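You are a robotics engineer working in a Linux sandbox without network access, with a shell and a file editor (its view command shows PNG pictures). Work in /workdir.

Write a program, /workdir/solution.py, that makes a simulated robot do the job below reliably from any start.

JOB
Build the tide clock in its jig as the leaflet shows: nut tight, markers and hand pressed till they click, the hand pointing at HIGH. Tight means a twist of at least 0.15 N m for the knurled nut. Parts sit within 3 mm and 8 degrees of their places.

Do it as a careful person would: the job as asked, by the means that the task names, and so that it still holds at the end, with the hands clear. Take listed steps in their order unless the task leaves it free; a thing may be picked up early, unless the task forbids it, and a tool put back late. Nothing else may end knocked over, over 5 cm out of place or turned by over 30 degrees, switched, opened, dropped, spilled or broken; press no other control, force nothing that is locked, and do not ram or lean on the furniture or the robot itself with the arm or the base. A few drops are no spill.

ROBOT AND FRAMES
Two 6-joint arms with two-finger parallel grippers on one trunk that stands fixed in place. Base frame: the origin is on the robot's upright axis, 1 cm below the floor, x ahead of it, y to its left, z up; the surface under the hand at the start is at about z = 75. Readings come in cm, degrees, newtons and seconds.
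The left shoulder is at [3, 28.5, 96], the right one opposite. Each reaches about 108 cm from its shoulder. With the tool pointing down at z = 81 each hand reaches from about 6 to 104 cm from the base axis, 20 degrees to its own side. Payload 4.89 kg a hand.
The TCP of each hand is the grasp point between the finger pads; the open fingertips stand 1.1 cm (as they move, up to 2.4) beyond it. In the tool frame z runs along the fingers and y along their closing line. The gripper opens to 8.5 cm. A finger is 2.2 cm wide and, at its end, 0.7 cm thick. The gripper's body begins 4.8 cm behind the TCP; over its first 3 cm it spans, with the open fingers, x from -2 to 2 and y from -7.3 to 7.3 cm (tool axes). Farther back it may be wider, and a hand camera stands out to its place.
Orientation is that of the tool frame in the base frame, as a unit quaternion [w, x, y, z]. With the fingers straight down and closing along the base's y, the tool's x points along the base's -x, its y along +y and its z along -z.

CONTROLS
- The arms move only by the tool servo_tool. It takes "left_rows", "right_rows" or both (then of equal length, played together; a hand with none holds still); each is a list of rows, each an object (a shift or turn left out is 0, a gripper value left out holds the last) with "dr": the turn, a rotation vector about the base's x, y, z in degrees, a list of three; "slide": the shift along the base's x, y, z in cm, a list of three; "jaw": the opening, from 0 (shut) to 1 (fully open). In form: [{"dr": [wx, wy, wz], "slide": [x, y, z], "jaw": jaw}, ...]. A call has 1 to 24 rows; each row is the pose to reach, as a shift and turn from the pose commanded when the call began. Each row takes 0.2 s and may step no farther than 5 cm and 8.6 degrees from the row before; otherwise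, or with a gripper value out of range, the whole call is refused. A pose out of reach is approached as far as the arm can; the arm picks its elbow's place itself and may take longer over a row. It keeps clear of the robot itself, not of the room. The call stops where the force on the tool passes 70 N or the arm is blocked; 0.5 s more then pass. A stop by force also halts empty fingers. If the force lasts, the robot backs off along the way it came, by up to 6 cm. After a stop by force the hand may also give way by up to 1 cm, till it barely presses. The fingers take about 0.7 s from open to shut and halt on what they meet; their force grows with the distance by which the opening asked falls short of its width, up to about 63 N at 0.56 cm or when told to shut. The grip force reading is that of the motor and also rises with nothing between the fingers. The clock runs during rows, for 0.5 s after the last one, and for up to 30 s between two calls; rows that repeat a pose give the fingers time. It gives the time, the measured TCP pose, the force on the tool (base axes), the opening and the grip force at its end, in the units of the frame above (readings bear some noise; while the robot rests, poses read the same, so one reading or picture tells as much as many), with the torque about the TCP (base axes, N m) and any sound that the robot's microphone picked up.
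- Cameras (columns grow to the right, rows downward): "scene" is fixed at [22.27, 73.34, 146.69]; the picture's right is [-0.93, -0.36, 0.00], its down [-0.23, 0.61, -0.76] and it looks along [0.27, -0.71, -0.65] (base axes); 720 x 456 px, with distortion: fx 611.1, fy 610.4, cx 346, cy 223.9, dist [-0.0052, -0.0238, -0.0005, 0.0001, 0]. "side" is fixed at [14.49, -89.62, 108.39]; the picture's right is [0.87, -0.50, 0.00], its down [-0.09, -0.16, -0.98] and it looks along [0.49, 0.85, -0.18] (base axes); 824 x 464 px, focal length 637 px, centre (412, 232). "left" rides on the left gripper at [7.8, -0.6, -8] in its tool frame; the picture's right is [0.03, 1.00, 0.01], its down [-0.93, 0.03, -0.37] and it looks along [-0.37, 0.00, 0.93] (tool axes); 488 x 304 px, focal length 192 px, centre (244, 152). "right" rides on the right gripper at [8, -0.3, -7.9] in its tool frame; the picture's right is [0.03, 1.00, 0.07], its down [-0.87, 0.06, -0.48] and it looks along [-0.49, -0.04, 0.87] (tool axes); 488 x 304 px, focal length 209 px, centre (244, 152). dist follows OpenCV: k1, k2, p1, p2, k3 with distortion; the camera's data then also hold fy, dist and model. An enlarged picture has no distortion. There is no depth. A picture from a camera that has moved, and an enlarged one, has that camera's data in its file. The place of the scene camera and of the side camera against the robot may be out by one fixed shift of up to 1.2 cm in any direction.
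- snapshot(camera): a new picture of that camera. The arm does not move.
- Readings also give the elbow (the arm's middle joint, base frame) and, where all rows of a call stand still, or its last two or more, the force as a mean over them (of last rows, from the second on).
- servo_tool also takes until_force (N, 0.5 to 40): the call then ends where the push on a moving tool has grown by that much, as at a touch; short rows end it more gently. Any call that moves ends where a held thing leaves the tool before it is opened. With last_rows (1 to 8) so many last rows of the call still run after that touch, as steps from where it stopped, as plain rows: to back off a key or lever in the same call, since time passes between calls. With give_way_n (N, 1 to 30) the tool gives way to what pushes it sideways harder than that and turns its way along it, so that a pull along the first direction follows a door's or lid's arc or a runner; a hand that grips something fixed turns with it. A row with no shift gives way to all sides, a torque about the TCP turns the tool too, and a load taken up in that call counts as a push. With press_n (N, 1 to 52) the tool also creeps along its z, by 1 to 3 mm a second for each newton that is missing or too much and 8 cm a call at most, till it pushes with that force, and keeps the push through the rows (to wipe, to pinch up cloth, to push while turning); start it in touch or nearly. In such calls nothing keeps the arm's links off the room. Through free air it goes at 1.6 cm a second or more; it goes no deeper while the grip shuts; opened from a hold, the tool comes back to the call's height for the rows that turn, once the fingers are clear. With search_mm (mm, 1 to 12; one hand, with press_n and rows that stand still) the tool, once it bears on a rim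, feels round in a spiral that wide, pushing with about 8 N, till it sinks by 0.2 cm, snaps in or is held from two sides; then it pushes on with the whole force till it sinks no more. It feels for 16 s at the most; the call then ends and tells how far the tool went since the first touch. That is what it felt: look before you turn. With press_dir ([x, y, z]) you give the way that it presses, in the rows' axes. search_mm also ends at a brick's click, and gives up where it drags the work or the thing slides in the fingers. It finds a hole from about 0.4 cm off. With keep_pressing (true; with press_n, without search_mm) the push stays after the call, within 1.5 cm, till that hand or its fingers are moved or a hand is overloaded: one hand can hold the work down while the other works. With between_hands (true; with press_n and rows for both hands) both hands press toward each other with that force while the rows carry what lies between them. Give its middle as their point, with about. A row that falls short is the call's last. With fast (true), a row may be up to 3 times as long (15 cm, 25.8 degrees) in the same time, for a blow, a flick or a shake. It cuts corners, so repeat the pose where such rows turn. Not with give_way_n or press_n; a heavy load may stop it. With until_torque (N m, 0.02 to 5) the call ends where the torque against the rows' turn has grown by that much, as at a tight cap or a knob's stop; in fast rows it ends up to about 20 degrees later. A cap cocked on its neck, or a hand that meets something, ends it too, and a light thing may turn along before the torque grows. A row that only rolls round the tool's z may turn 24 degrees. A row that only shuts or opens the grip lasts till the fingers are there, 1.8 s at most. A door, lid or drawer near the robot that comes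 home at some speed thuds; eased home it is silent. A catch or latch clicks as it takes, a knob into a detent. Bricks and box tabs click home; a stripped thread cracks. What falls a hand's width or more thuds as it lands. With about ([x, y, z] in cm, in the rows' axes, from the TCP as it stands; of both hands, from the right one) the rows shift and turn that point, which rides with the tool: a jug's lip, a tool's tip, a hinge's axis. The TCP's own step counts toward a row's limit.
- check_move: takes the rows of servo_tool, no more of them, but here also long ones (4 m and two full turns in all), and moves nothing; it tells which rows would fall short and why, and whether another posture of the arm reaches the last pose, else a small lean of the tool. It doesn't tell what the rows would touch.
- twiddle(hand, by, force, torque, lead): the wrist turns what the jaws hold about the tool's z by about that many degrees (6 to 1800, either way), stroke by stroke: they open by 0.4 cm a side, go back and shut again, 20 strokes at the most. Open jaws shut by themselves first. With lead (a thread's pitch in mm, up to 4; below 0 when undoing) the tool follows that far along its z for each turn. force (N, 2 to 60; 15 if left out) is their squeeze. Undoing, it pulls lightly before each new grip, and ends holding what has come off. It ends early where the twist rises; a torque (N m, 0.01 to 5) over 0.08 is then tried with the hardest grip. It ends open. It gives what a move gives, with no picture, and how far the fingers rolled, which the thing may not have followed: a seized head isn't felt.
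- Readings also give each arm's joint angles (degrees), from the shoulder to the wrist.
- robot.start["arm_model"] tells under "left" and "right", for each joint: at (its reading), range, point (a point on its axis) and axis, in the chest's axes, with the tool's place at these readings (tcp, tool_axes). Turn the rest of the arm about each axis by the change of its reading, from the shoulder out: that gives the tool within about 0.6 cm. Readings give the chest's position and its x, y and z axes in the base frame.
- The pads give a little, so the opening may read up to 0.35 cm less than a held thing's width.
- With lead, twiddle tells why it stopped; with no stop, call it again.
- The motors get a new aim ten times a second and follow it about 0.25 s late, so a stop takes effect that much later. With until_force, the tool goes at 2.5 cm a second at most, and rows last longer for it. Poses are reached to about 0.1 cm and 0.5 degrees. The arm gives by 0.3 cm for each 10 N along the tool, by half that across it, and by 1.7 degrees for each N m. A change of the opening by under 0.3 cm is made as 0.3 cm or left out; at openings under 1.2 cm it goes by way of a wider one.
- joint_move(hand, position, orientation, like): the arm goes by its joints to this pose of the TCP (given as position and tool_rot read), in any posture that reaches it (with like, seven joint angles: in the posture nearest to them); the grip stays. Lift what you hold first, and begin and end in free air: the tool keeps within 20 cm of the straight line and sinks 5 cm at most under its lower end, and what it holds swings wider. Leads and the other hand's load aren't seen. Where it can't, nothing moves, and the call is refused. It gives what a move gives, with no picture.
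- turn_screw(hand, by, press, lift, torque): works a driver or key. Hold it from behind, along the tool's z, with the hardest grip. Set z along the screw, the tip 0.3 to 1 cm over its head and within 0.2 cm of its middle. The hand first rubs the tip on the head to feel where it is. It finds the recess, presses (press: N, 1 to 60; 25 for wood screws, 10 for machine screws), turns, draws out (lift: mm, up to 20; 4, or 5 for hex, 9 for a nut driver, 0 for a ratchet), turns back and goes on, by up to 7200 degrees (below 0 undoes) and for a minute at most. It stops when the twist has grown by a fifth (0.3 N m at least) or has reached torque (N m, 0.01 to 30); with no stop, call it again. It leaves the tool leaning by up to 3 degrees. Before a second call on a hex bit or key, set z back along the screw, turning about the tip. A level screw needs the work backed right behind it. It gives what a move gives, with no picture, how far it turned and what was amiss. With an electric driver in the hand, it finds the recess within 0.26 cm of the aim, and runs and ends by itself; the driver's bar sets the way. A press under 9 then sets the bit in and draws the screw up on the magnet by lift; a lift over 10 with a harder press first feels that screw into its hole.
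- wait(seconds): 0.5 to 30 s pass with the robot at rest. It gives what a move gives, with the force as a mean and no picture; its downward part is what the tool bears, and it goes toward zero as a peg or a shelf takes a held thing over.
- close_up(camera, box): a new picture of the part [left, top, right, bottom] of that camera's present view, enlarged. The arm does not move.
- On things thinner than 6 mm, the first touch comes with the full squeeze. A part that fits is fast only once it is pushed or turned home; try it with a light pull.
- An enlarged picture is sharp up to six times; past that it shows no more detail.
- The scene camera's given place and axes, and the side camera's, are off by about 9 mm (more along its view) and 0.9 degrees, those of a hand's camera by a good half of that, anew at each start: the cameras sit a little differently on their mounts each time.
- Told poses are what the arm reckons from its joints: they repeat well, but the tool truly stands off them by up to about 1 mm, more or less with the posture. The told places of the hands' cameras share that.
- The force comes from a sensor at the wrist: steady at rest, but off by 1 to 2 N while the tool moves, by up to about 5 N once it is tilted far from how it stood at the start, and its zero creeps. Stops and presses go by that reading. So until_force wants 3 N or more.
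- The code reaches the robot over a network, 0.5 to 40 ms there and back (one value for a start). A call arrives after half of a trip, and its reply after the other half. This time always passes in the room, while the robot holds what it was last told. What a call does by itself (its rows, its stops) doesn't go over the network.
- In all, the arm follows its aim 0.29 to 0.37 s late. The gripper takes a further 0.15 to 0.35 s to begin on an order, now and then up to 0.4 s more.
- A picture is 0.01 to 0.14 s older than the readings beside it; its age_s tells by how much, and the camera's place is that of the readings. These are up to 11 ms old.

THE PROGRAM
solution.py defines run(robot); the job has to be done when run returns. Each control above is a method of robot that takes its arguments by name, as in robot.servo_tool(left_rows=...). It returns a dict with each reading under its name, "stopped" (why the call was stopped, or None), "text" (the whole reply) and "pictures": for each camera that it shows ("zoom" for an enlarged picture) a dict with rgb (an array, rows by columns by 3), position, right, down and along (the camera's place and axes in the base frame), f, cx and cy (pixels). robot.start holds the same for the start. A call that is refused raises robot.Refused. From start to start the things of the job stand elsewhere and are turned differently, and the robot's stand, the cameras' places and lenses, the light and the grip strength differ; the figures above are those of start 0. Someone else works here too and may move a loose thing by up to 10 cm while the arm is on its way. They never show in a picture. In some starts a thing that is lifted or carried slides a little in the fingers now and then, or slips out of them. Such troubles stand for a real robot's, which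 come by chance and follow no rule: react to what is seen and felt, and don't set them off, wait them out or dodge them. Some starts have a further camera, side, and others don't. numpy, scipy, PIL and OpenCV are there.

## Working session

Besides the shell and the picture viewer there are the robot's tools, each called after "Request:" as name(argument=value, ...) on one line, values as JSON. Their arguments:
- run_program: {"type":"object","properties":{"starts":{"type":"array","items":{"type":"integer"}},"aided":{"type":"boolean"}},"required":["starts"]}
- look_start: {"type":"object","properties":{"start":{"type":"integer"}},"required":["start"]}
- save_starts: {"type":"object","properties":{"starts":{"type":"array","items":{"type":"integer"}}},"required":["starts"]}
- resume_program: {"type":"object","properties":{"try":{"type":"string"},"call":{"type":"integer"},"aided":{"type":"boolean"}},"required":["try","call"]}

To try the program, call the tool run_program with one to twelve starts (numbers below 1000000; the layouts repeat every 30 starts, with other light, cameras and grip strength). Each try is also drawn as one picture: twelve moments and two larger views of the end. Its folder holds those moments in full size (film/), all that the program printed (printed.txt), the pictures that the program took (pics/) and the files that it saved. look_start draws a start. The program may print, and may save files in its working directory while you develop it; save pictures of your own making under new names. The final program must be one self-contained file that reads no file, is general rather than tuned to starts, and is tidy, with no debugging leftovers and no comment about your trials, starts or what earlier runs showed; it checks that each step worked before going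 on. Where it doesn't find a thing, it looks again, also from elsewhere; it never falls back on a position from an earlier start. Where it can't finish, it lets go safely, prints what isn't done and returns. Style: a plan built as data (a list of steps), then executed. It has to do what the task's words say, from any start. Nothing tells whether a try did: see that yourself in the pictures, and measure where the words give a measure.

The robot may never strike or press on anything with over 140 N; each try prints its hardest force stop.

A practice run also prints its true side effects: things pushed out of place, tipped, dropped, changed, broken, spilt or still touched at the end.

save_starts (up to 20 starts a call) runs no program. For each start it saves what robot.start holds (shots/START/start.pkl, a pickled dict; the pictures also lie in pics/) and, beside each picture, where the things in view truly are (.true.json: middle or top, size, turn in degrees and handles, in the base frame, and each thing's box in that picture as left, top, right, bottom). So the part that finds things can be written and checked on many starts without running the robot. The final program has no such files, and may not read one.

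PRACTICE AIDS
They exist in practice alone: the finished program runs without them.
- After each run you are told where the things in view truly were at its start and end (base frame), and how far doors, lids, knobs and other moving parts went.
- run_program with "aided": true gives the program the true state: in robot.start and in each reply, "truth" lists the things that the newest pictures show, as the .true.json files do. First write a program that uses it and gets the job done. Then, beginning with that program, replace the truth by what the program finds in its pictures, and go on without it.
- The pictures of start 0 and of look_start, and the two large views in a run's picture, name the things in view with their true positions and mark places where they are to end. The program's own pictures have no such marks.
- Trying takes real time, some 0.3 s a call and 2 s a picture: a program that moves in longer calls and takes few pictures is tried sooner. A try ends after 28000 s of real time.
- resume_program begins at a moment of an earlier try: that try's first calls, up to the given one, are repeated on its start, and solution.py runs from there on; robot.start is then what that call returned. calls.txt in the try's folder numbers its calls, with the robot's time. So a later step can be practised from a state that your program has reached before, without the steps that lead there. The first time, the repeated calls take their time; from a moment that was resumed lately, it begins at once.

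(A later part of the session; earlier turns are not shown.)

```bash
cd /workdir && cat dev/l.sh; ALL=1 dev/l.sh 062.109 238 290 220; ALL=1 dev/l.sh 062.109 380 395 220; ALL=1 dev/l.sh 062.109 490 560 220
```

```text
#!/bin/bash
# l.sh RUN [from [to [width]]]: notes of a run
f=$(ls /workdir/runs/${1/./_start}/log.txt /workdir/runs/$1_*/log.txt 2>/dev/null | head -1)
awk -v a=${2:-0} -v b=${3:-99999} '{n=substr($1,2)+0; if ($1!~/^#/ || (n>=a && n<=b)) print}' $f | grep -E "${ALL:+.|}"'twiddle|!!|heard|cpu|\. check|^#[0-9]+ +[a-zA-Z]|^[^#]' | grep -v -e CHECKP -e '\. pic' | sed -e 's/ s[01]\.[0-9]*>/>/g' -e "s/{'hand.*lead': 1.0}//" -e 's/  */ /g' | cut -c1-${4:-170}
#238 . t294.3 L[49.03 3.09 84.3 ] F[-0.2 -1.1 -0.2] T[ 0.17 -0.05 0.01] w1.68 g0.1 
#239 . t296.9 L[45.84 0.97 81.61] F[-0.2 -0.7 0.5] T[ 0.1 -0.03 0.03] w1.68 g0.1 
#239 DROPPED nut silently
#240 . t298.1 L[45.86 1.04 81.89] F[-0.8 -0.9 0.3] T[ 0.16 -0.06 0.04] w3.08 g0.1 
#241 . t300.6 twiddle L[45.86 1.03 81.9 ] F[-0.4 -1.2 0.5] T[ 0.17 -0.07 0.03] w0.0 g38.6 {'stopped': 'the jaws are shut, and hold nothing', 'fingers rolled': 0.0, 'strokes': 0}
#241 SETBACK screw the nut tight Setback('the nut is not on the spindle') fit_nut fit_nut
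#242 . t301.8 L[45.86 1.03 81.9 ] F[-0.3 -1.1 0.5] T[ 0.17 -0.06 0.03] w0.59 g0.1 
#243 . t303.6 L[45.83 1.07 85.88] F[ 0.9 -1. -0.3] T[0.16 0.13 0.01] w0.59 g0.0 
#245 . t306.4 L[45.95 -1.08 90.33] F[ 0. -0.3 -0.2] T[0.03 0. 0.02] w8.51 g0.0 
#248 . t310.5 L[47.69 2.16 90.31] F[ 0.1 -1.4 0.7] T[0.2 0. 0.04] w8.51 g0.1 
#249 made out hand <[49.38 2.75 79.19] axis123 tilt145.4> 0.356 [ 0.3 -1. ]
#249 made out hand <[49.69 2.94 79.95] axis147 tilt154.3> 0.398 [ 0.3 -1. ]
#249 . cpu 4.664
#251 . t316.7 L[ 46.8 1.56 102.78] F[ 0. -1.8 0.3] T[ 0.25 -0.04 0.01] w8.51 g0.1 
#252 stands marker [ 0.05 -0.12 0. ] 1.000
#252 stands marker [ 0.02 -0.15 0. ] 1.000
#254 . t320.9 L[49.44 1.04 90.44] F[-0.5 -0.9 1.3] T[ 0.14 -0.07 0.05] w8.51 g0.1 
#257 . t325.0 L[51.2 4.27 90.44] F[-0.3 -1.1 0.1] T[ 0.17 -0.03 0.03] w8.51 g0.1 
#258 made out nut <[48.99 3.07 79.85] yaw0.0 tilt0.0> 0.866 [ 0.36 -1.07]
#261 . t329.3 L[48.97 3.08 85.42] F[ 0.3 -0.9 0.5] T[0.13 0.06 0.02] w3.33 g0.1 
#261 take nut <[48.99 3.07 79.85] yaw0.0 tilt0.0> left <[48.99 3.07 82.43] yaw-180.0 tilt180.0> -5.276 3.304 True 0.000
#262 stands nut [-0.01 0.04 0. ] 0.799
#263 . t332.5 {'until_force': 4} L[49.02 3.04 82.49] F[-0.2 -1.4 0.7] T[ 0.21 -0.02 0.04] w3.33 g0.1 
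#264 . t334.4 L[49.02 3.04 82.5 ] F[-0.4 -1. 0.6] T[ 0.16 -0.05 0.04] w2.16 g23.1 
#264 gripped 2.160 2.204
#265 . t336.6 L[48.98 3.08 85.66] F[-1.1 -0.8 -2.8] T[ 0.13 -0.16 0.02] w2.16 g22.7 
#267 . t338.3 L[45.9 1. 85.26] F[ 0.5 -0.2 -3.1] T[0.06 0.05 0.03] w2.16 g22.9 
#267 bring nut <[45.89 1.04 81.88] yaw150.7 tilt179.9>
#268 regauge nut [0.03 0.07 0.02] 1.037 0.891
#268 seat [-0.01 0.01 -0. ] 0.000
#269 . t340.4 L[45.83 0.97 83.95] F[ 0.6 -1. -2.6] T[0.16 0.08 0.04] w2.16 g23.0 
#270 . t341.8 L[45.88 0.95 83.38] F[ 0.2 -1. -2.8] T[0.15 0.03 0.03] w2.16 g23.3 
#271 . t343.4 L[45.86 0.96 82.67] F[-0.4 -0.9 -2.2] T[ 0.14 -0.04 0.03] w2.16 g22.7 
#272 . t344.7 L[45.9 0.94 82.49] F[ 0.5 -0.3 1.7] T[0.09 0.06 0.03] w2.16 g23.0 
#273 . t345.9 L[45.91 0.97 82.45] F[-0.9 1.3 10.3] T[0.18 0.12 0.02] w2.16 g23.3 
#274 . t346.9 L[45.91 0.97 82.45] F[-1.2 1. 10.1] T[0.2 0.07 0.03] w2.16 g23.0 
#275 . t348.0 L[45.91 0.98 82.45] F[ 0.4 -1.6 10. ] T[0.17 0.06 0.02] w2.16 g22.7 
#275 felt [0. 0. 0.] [-0.05 0.09 0. ] 0.563 0.120 [ 0.2 -0.6 12.8]
#276 . t349.6 L[45.84 1.04 83.64] F[-0.4 -1.5 -2.4] T[ 0.2 -0.05 0.03] w2.16 g23.3 
#277 . t350.8 L[46.05 0.95 83.43] F[ 0.1 -0.2 -1.7] T[0.05 0.01 0.01] w2.16 g22.7 
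#278 . t352.5 L[46.1 0.91 82.67] F[ 0.5 -0.7 -2.1] T[0.12 0.06 0.03] w2.16 g23.0 
#279 . t353.7 L[46.11 0.89 82.47] F[ 0.3 -0.6 -0.5] T[0.14 0.07 0.04] w2.16 g23.0 
#280 . t354.9 L[46.11 0.89 82.46] F[-1. 0.5 7.1] T[0.17 0.17 0.04] w2.16 g23.3 
#280 felt [0.22 0. 0. ] [0.22 0. 0. ] 0.573 0.120 [-1.1 0.7 8.8]
#281 . t356.6 L[46.08 0.94 83.64] F[-0.3 -0.6 -2.3] T[ 0.11 -0.07 0.01] w2.16 g22.7 
#282 . t357.8 L[45.99 1.17 83.43] F[-0.4 -0.9 -2.4] T[ 0.15 -0.06 0.02] w2.16 g23.3 
#283 . t359.4 L[46.03 1.15 82.73] F[-0.8 -0.3 -2.2] T[ 0.05 -0.14 0.03] w2.16 g23.3 
#284 . t360.6 L[46.05 1.15 82.44] F[-0.2 -0.5 0.8] T[ 0.11 -0.01 0.02] w2.16 g22.9 
#285 . t361.9 L[46.05 1.15 82.44] F[-1.7 0.6 8.2] T[0.14 0.03 0.03] w2.16 g23.4 
#286 . t362.9 L[46.05 1.15 82.44] F[-1.8 0.8 8.2] T[0.11 0.02 0.02] w2.16 g23.0 
#287 . t363.9 L[46.04 1.15 82.44] F[-0.5 -1.4 9.9] T[ 0.14 -0.03 0.03] w2.16 g22.6 
#287 felt [0.11 0.19 0. ] [0.06 0.25 0. ] 0.553 0.120 [-0.1 -0.5 12.3]
#288 . t365.6 L[45.95 1.16 83.62] F[ 0. -1.5 -2.2] T[0.22 0. 0.01] w2.16 g23.0 
#289 . t366.8 L[45.74 1.15 83.4 ] F[ 0.6 -1. -1.7] T[0.16 0.08 0.04] w2.16 g23.2 
#290 . t368.4 L[45.8 1.12 82.71] F[-0.3 -1.3 -2.8] T[ 0.2 -0.03 0.05] w2.16 g23.5 
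 File "solution.py", line 2648, in run
 persist(b,step)
 ~~~~~~~^^^^^^^^
 File "solution.py", line 2560, in persist
 raise Setback("could not " + step.title)
<run_path>.Setback: could not screw the nut tight
#380 . t485.7 L[46.31 0.7 82.45] F[ 0.2 -1.3 -1.1] T[0.17 0.05 0.02] w2.13 g22.7 
#381 . t486.9 L[46.31 0.7 82.45] F[-1.5 0. 7.5] T[0.21 0.1 0.02] w2.13 g22.7 
#382 . t488.0 L[46.31 0.7 82.45] F[-1.6 -0.4 7.3] T[0.27 0.1 0.03] w2.13 g23.3 
#383 . t489.0 L[46.31 0.68 82.45] F[0.1 1.5 7.3] T[0.27 0.06 0.01] w2.13 g23.1 
#384 . t490.0 L[46.31 0.69 82.45] F[ 0.7 -2.3 6.6] T[0.22 0.1 0.02] w2.13 g23.1 
#384 felt [ 0.36 -0.26 0. ] [ 0.32 -0.18 0. ] 0.563 0.120 [ 0.9 -1.3 8.6]
#385 . t491.7 L[46.26 0.71 83.68] F[-0.3 -0.7 -2.9] T[ 0.12 -0.05 -0.01] w2.13 g23.1 
#387 . t492.7 L[45.9 0.97 85.27] F[ 0.1 -0.7 -3.4] T[0.11 0. 0.03] w2.13 g23.0 
#387 bring nut <[45.88 0.96 81.89] yaw150.7 tilt179.9>
#388 regauge nut [-0.02 -0.05 -0.02] 1.030 0.889
#388 seat [-0.01 0.01 -0. ] 0.000
#389 . t494.8 L[45.9 0.96 83.96] F[-0.4 -1. -2.3] T[ 0.13 -0.05 0.03] w2.13 g23.0 
#390 . t496.3 L[45.87 0.99 83.35] F[ 0.8 -0.5 -1.9] T[0.06 0.11 0.03] w2.13 g23.0 
#391 . t497.9 L[45.9 0.96 82.65] F[-0.2 -0.9 -2.1] T[ 0.14 -0.02 0.02] w2.13 g22.7 
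#392 . t499.1 L[45.91 0.96 82.43] F[-0.3 -0.4 1.3] T[0.13 0.01 0.02] w2.13 g23.0 
#393 . t500.4 L[45.91 0.95 82.43] F[-1.9 0.9 10.3] T[0.15 0.09 0.02] w2.13 g23.4 
#394 . t501.4 L[45.9 0.96 82.43] F[-0.1 -1.3 9.7] T[0.14 0.02 0.02] w2.13 g23.2 
#394 felt [0. 0. 0.] [-0.05 0.03 0. ] 0.572 0.120 [-0.9 -0.8 11.6]
#395 . t503.0 L[45.85 1.05 83.58] F[-0.3 -0.7 -2.7] T[ 0.09 -0.05 0.03] w2.13 g22.9 
 File "solution.py", line 2648, in run
 persist(b,step)
 ~~~~~~~^^^^^^^^
 File "solution.py", line 2560, in persist
 raise Setback("could not " + step.title)
<run_path>.Setback: could not screw the nut tight
#490 . t628.1 L[46.01 0.58 82.42] F[-1.4 0.5 10.5] T[0.19 0.11 0.05] w2.13 g23.3 
#491 . t629.1 L[46. 0.59 82.42] F[ 0.7 -1.5 10.3] T[0.15 0.09 0.04] w2.13 g23.0 
#491 felt [ 0.14 -0.43 0. ] [ 0.08 -0.36 0. ] 0.561 0.120 [ 0.7 -0.3 13.1]
#492 . t630.7 L[45.96 0.64 83.62] F[ 0.1 -0.4 -3. ] T[0.07 0.02 0.02] w2.13 g23.1 
#493 . t632.0 L[46.23 0.77 83.34] F[ 0.3 -0.6 -2.9] T[0.09 0.03 0.02] w2.13 g22.9 
#494 . t633.6 L[46.25 0.76 82.66] F[ 0. -0.9 -2.7] T[0.13 0. 0.04] w2.13 g22.5 
#495 . t634.8 L[46.24 0.78 82.43] F[-0.7 -0.4 0.9] T[ 0.11 -0.03 0.04] w2.13 g23.6 
#496 . t636.0 L[46.24 0.78 82.42] F[-2.3 1.2 9.8] T[0.1 0.05 0.04] w2.13 g23.1 
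#497 . t637.1 L[46.24 0.78 82.42] F[-2.2 0.9 9.9] T[0.13 0.04 0.05] w2.13 g23.1 
#498 . t638.1 L[46.24 0.78 82.42] F[-0.5 -1.3 9.3] T[ 0.12 -0.02 0.04] w2.13 g22.7 
#498 felt [ 0.36 -0.26 0. ] [ 0.26 -0.2 0. ] 0.561 0.120 [-0.8 -0.7 12.2]
#499 . t639.7 L[46.15 0.89 83.59] F[ 0.1 -1. -3. ] T[0.16 0.02 0.04] w2.13 g22.4 
#499 SETBACK screw the nut tight Setback('the nut did not go into its place') fit_nut fit_nut bring bring
#500 . t641.4 L[46.09 0.78 86.31] F[ 0.2 -1.2 -2.7] T[0.2 0.04 0.01] w2.13 g23.0 
#502 !! . t644.1 L[37.61 18.96 81.3 ] F[-2.8 -0.7 2.4] T[ 0.14 -0.16 0.05] w2.13 g22.9 {'stopped': 'stopped in row 10 (left hand): the force on the tool passed its limit at 120 N (the readings are from after the stop)', 
#502 SETBACK screw the nut tight Setback('the left arm was stopped on its way') recover free_hand lay_down hover
#503 !! . t645.9 L[37.62 19. 85.26] F[-0.2 -1.9 -2.1] T[ 0.29 -0.01 0.04] w2.13 g23.0 {'stops so far': '1, the hardest at 120 N'}
#505 !! . t647.1 L[37.66 18.97 81.31] F[-1.1 -1.2 1.3] T[0.2 0.06 0.04] w2.13 g23.1 {'stopped': 'stopped in row 3 (left hand): the force on the tool passed its limit at 169 N (the readings are from after the stop)', 'sto
#505 SETBACK screw the nut tight Setback('the left arm was stopped on its way') recover free_hand lay_down hover
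#506 !! . t649.0 L[37.7 19.01 85.21] F[-0.2 -0.4 -2.3] T[ 0.06 -0.02 0.04] w2.13 g22.9 {'stops so far': '2, the hardest at 169 N'}
#508 !! . t650.2 L[37.77 19. 81.32] F[-0.8 -1.3 -0.6] T[0.02 0.03 0.04] w2.13 g23.1 {'stopped': 'stopped in row 3 (left hand): the force on the tool passed its limit at 241 N (the readings are from after the stop)', 'sto
#508 SETBACK screw the nut tight Setback('the left arm was stopped on its way') recover free_hand lay_down hover
#509 !! . t652.0 L[37.76 18.99 85.24] F[ 0.1 -1.4 -3. ] T[0.2 0.02 0.03] w2.13 g23.1 {'stops so far': '3, the hardest at 241 N'}
#511 !! . t653.2 L[37.8 18.9 81.33] F[-0.9 -1.5 -1.1] T[0.11 0. 0.03] w2.13 g22.8 {'stopped': 'stopped in row 3 (left hand): the force on the tool passed its limit at 210 N (the readings are from after the stop)', 'stops
#511 SETBACK screw the nut tight Setback('the left arm was stopped on its way') recover free_hand lay_down hover
#512 !! . t655.1 L[37.83 18.87 85.24] F[ 0.1 -1.1 -2.4] T[0.17 0.02 0.03] w2.13 g22.5 {'stops so far': '4, the hardest at 241 N'}
#514 !! . t656.3 L[37.85 18.89 81.29] F[-1.6 -1.9 -0.6] T[ 0.15 -0.06 0.05] w2.13 g23.5 {'stopped': 'stopped in row 3 (left hand): the force on the tool passed its limit at 185 N (the readings are from after the stop)', 
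#514 SETBACK screw the nut tight Setback('the left arm was stopped on its way') recover free_hand lay_down hover
#514 Traceback (most recent call last):
 File "solution.py", line 2648, in run
 persist(b,step)
 ~~~~~~~^^^^^^^^
 File "solution.py", line 2560, in persist
 raise Setback("could not " + step.title)
<run_path>.Setback: could not screw the nut tight
#515 !! . t658.1 L[37.81 18.89 85.27] F[ 0.3 -1.9 -2.5] T[0.3 0.05 0.03] w2.13 g22.9 {'stops so far': '5, the hardest at 241 N'}
#517 !! . t659.4 L[37.75 18.95 81.25] F[-2.3 -1.9 2.2] T[0.08 0.06 0.06] w2.13 g23.1 {'stopped': 'stopped in row 3 (left hand): the force on the tool passed its limit at 168 N (the readings are from after the stop)', 'st
#519 !! . t663.5 L[ 39.96 69.99 113.95] F[-0.4 -0.7 -2.4] T[ 0.11 -0.05 0.04] w2.13 g22.8 {'stops so far': '6, the hardest at 241 N'}
```

```bash
cd /workdir && cat dev/p.py; python dev/p.py 062_start109 4 245:390
```

```text
"p.py RUN COLS callno... : montage of pictures by call number"
import sys;sys.path.insert(0,'/workdir/dev')
from util import *
B=bycall(sys.argv[1]);ims=[]
for a in sys.argv[3:]:
  for n in range(int(a.split(':')[0]),int(a.split(':')[-1])+1):
    if n in B:
        im=np.array(Image.open(B[n]).convert('RGB'))
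        if im.shape[1]==488: im=im[::-1,::-1].copy()
        cv2.putText(im,str(n),(3,18),0,.6,(255,255,0),2); ims.append(im)
c=int(sys.argv[2]); w=min(488,1400//c)
mont(ims,c,'/workdir/v/m.png',size=(w,w*304//488))
```

View /workdir/v/m.png

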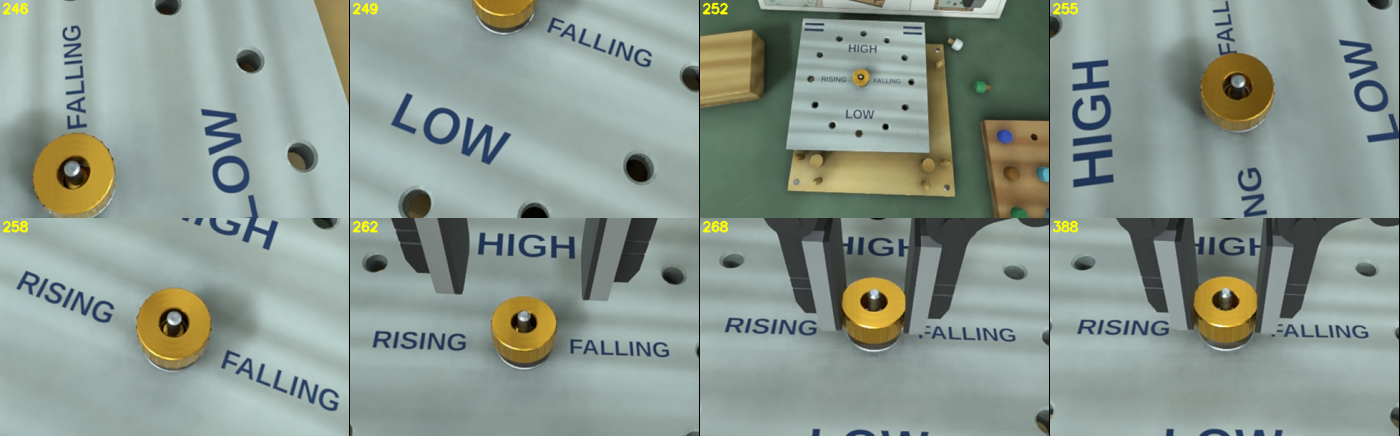

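```bash
cd /workdir && dev/l.sh 062.93 150 330 170 | head -90
```

```text
#154 rack <[ 67.35 -19.43 74.83] yaw5.2 tilt0.0> 1.000 -0.088
#163 scrap (<[ 4.82 -55.05 -1.2 ] yaw37.9 tilt0.0>, array([14.07, 12.33, 2.4 ]))
#163 stands marker [-0.11 0.04 0. ] 1.000
#163 stands marker [-0.11 0.04 0. ] 1.000
#163 stands marker [-0.1 0.05 0. ] 1.000
#163 stands marker [-0.09 0.05 0. ] 1.000
#163 stands marker [0. 0. 0.] 0.000
#163 stands marker [-0.13 0.03 0. ] 1.000
#163 stands marker [-0.04 -0. 0. ] 1.000
#163 stands marker [0. 0. 0.] 0.000
#163 stands marker [-0.03 -0.01 0. ] 1.000
#163 stands marker [-0.06 0.01 0. ] 1.000
#163 stands marker [-0.05 0. 0. ] 1.000
#163 stands marker [0. 0. 0.] 0.000
#163 stands marker [0. 0. 0.] 0.000
#163 stands marker [-0.06 0. 0. ] 1.000
#163 stands washer [-0.08 0.06 0. ] 1.000
#163 stands marker [-0.02 0.07 0. ] 1.000
#163 stands marker [-0.01 0.09 0. ] 1.000
#163 stands marker [-0.03 0.1 0. ] 1.000
#163 stands marker [-0.02 0.05 0. ] 1.000
#163 stands marker [-0.03 0.09 0. ] 1.000
#163 stands marker [-0.03 0.11 0. ] 1.000
#163 STEP put the washer on
#166 stands washer [ 0.05 -0.02 0. ] 0.229
#166 CONTROL washer look False
#169 stands washer [ 0.01 -0.05 0. ] 0.204
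#169 CONTROL washer False
#172 take washer <[ 56.32 -13.9 74.62] yaw0.0 tilt0.0> right <[ 56.32 -13.9 76.82] yaw-165.0 tilt180.0> 8.789 3.221 True 0.000
#173 stands washer [0.07 0.07 0. ] 0.774
#175 gripped 2.110 2.121
#178 bring washer <[62.98 3.38 79.57] yaw-159.0 tilt180.0>
#179 regauge washer [-0.05 0.02 -0.04] 1.041 0.854
#179 seat [0.07 0.04 0.01] 0.849
#183 DROPPED washer [-0.07 -0.27 2.81]
#184 SETBACK put the washer on Setback('the washer slipped out of the fingers') fit_washer fit_washer set_in bring bring feel_in set_jaws play
#189 stands washer [ 0.02 -0.08 0. ] 0.435
#195 made out washer <[62.95 3.23 78.17] axis-18 tilt15.4> 0.630 [0. 0.05]
#195 made out washer <[62.95 3.24 78.16] axis-21 tilt16.7> 0.623 [0. 0.05]
#198 stands washer [-0.03 -0.04 0. ] 0.353
#198 stands marker [ 0.05 -0.02 0. ] 1.000
#198 stands marker [ 0.06 -0.04 0. ] 1.000
#198 stands marker [ 0.04 -0.01 0. ] 1.000
#198 stands marker [ 0.07 -0.03 0. ] 1.000
#198 stands marker [ 0.08 -0.01 0. ] 1.000
#198 stands marker [0. 0. 0.] 0.000
#198 stands marker [ 0.01 -0.01 0. ] 1.000
#204 made out marker <[ 51.39 -22.84 74.06] axis89 tilt90.0> 0.919 [0.01 0.01]
#217 stands marker [0.04 0.02 0. ] 1.000
#217 stands marker [0.06 0.01 0. ] 1.000
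#217 stands marker [0.04 0.01 0. ] 1.000
#217 stands marker [0.03 0.01 0. ] 1.000
#217 stands marker [0.06 0.02 0. ] 1.000
#217 stands marker [0.05 0.02 0. ] 1.000
#223 made out marker <[ 51.37 -22.83 74.11] axis89 tilt90.0> 0.966 [0.01 0.01]
#226 stands marker [-0.05 -0.03 0. ] 1.000
#226 stands marker [0. 0. 0.] 0.000
#226 stands marker [-0.04 -0.01 0. ] 1.000
#226 stands marker [-0.05 -0.01 0. ] 1.000
#226 stands marker [-0.05 -0.03 0. ] 1.000
#226 stands marker [0. 0. 0.] 0.000
#226 stands marker [0. 0. 0.] 0.000
#226 stands marker [-0.07 -0.01 0. ] 1.000
#226 stands marker [0. 0. 0.] 0.000
#229 stands marker [-0.1 0.03 0. ] 1.000
#229 stands marker [-0.08 0.03 0. ] 1.000
#229 stands marker [-0.08 0.03 0. ] 1.000
#229 stands marker [-0.07 0.03 0. ] 1.000
#229 stands marker [0. 0. 0.] 0.000
#229 stands marker [-0.12 0.01 0. ] 1.000
#232 stands marker [ 0.05 -0.04 0. ] 1.000
#232 stands marker [ 0.04 -0.06 0. ] 1.000
#232 stands marker [ 0.04 -0.03 0. ] 1.000
#232 stands marker [ 0.05 -0.06 0. ] 1.000
#232 stands marker [0. 0. 0.] 0.000
#232 stands marker [-0. -0.04 0. ] 1.000
#245 stands marker [-0. 0.02 0. ] 1.000
#245 stands marker [-0.01 0.06 0. ] 1.000
#245 stands marker [-0.03 0.04 0. ] 1.000
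#245 stands marker [0. 0.02 0. ] 0.941
#245 stands marker [-0.02 0.04 0. ] 1.000
#245 stands marker [0. 0. 0.] 0.000
#245 stands marker [-0.02 0.05 0. ] 1.000
#245 stands marker [-0.02 0.03 0. ] 0.938
#251 made out marker <[ 51.37 -22.84 74.17] axis89 tilt90.0> 1.000 [0.01 0.02]
#259 made out marker <[35.21 24.8 73.68] axis113 tilt90.0> 0.135 [-0. 0.17]
#259 made out marker <[35.01 25.34 74.2 ] axis113 tilt69.8> 0.164 [-0. 0.17]
#264 stands marker [-0.04 -0.02 0. ] 1.000
#264 stands marker [-0.05 -0.03 0. ] 1.000
#264 stands marker [-0.02 -0.02 0. ] 1.000
```

```bash
cd /workdir && dev/l.sh 062.76 0 9999 150 | grep -n -E "SETBACK|DROPPED|STEP" 
```

```text
7:#47 STEP set the movement into the jig
16:#80 STEP lay the dial over the movement
31:#124 STEP look over the small parts
60:#164 STEP put the washer on
71:#184 DROPPED washer [ 0.18 -0.02 2.57]
72:#185 SETBACK put the washer on Setback('the washer slipped out of the fingers') fit_washer fit_washer set_in bring bring feel_in set_jaws play
75:#193 STEP screw the nut tight
88:#227 DROPPED nut silently
90:#229 SETBACK screw the nut tight Setback('the nut is not on the spindle') fit_nut fit_nut
132:#387 STEP press the blue marker in at 12 o'clock
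143:#414 STEP press the white marker in at 3 o'clock
150:#428 DROPPED white marker [-0.09 -0.24 1.5 ]
151:#429 SETBACK press the white marker in at 3 o'clock Setback('the white marker slipped out of the fingers') fit_marker set_in bring bring feel_in set_j
165:#463 DROPPED white marker [-0.16 0. 1.59]
166:#464 SETBACK press the white marker in at 3 o'clock Setback('the white marker slipped out of the fingers') fit_marker set_in bring bring feel_in set_j
180:#499 STEP press the brown marker in at 6 o'clock
191:#525 STEP press the white marker in at 9 o'clock
305:#734 SETBACK press the white marker in at 9 o'clock Setback('no white marker was found') fit_marker set_in bring bring fetch seek
426:#959 SETBACK press the white marker in at 9 o'clock Setback('no white marker was found') fit_marker set_in bring bring fetch seek
550:#1183 SETBACK press the white marker in at 9 o'clock Setback('no white marker was found') fit_marker set_in bring bring fetch seek
679:#1417 STEP press the green marker in at 1 o'clock
686:#1433 DROPPED green marker [-0.07 0.13 2.1 ]
687:#1434 SETBACK press the green marker in at 1 o'clock Setback('the green marker slipped out of the fingers') fit_marker set_in bring bring feel_in set_
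699:#1467 DROPPED green marker [-0.18 -0.06 1.89]
700:#1468 SETBACK press the green marker in at 1 o'clock Setback('the green marker slipped out of the fingers') fit_marker set_in bring bring feel_in set_
713:#1501 STEP press the green marker in at 2 o'clock
724:#1527 STEP press the green marker in at 4 o'clock
735:#1553 STEP press the green marker in at 5 o'clock
746:#1579 STEP press the aqua marker in at 7 o'clock
757:#1606 STEP press the aqua marker in at 8 o'clock
768:#1632 STEP press the aqua marker in at 10 o'clock
785:#1683 STEP press the aqua marker in at 11 o'clock
801:#1732 STEP press the hand on, pointing at HIGH
813:#1758 DROPPED hand [0. 0.1 1.78]
814:#1759 SETBACK press the hand on, pointing at HIGH Setback('the hand slipped out of the fingers') fit_hand fit_hand set_in bring bring feel_in set_jaws
823:#1784 DROPPED hand [-0.02 0. 1.48]
824:#1785 SETBACK press the hand on, pointing at HIGH Setback('the hand slipped out of the fingers') fit_hand fit_hand set_in bring bring feel_in set_jaws
837:#1827 STEP check that the clock lies in the jig
839:#1831 STEP check the finished clock
```

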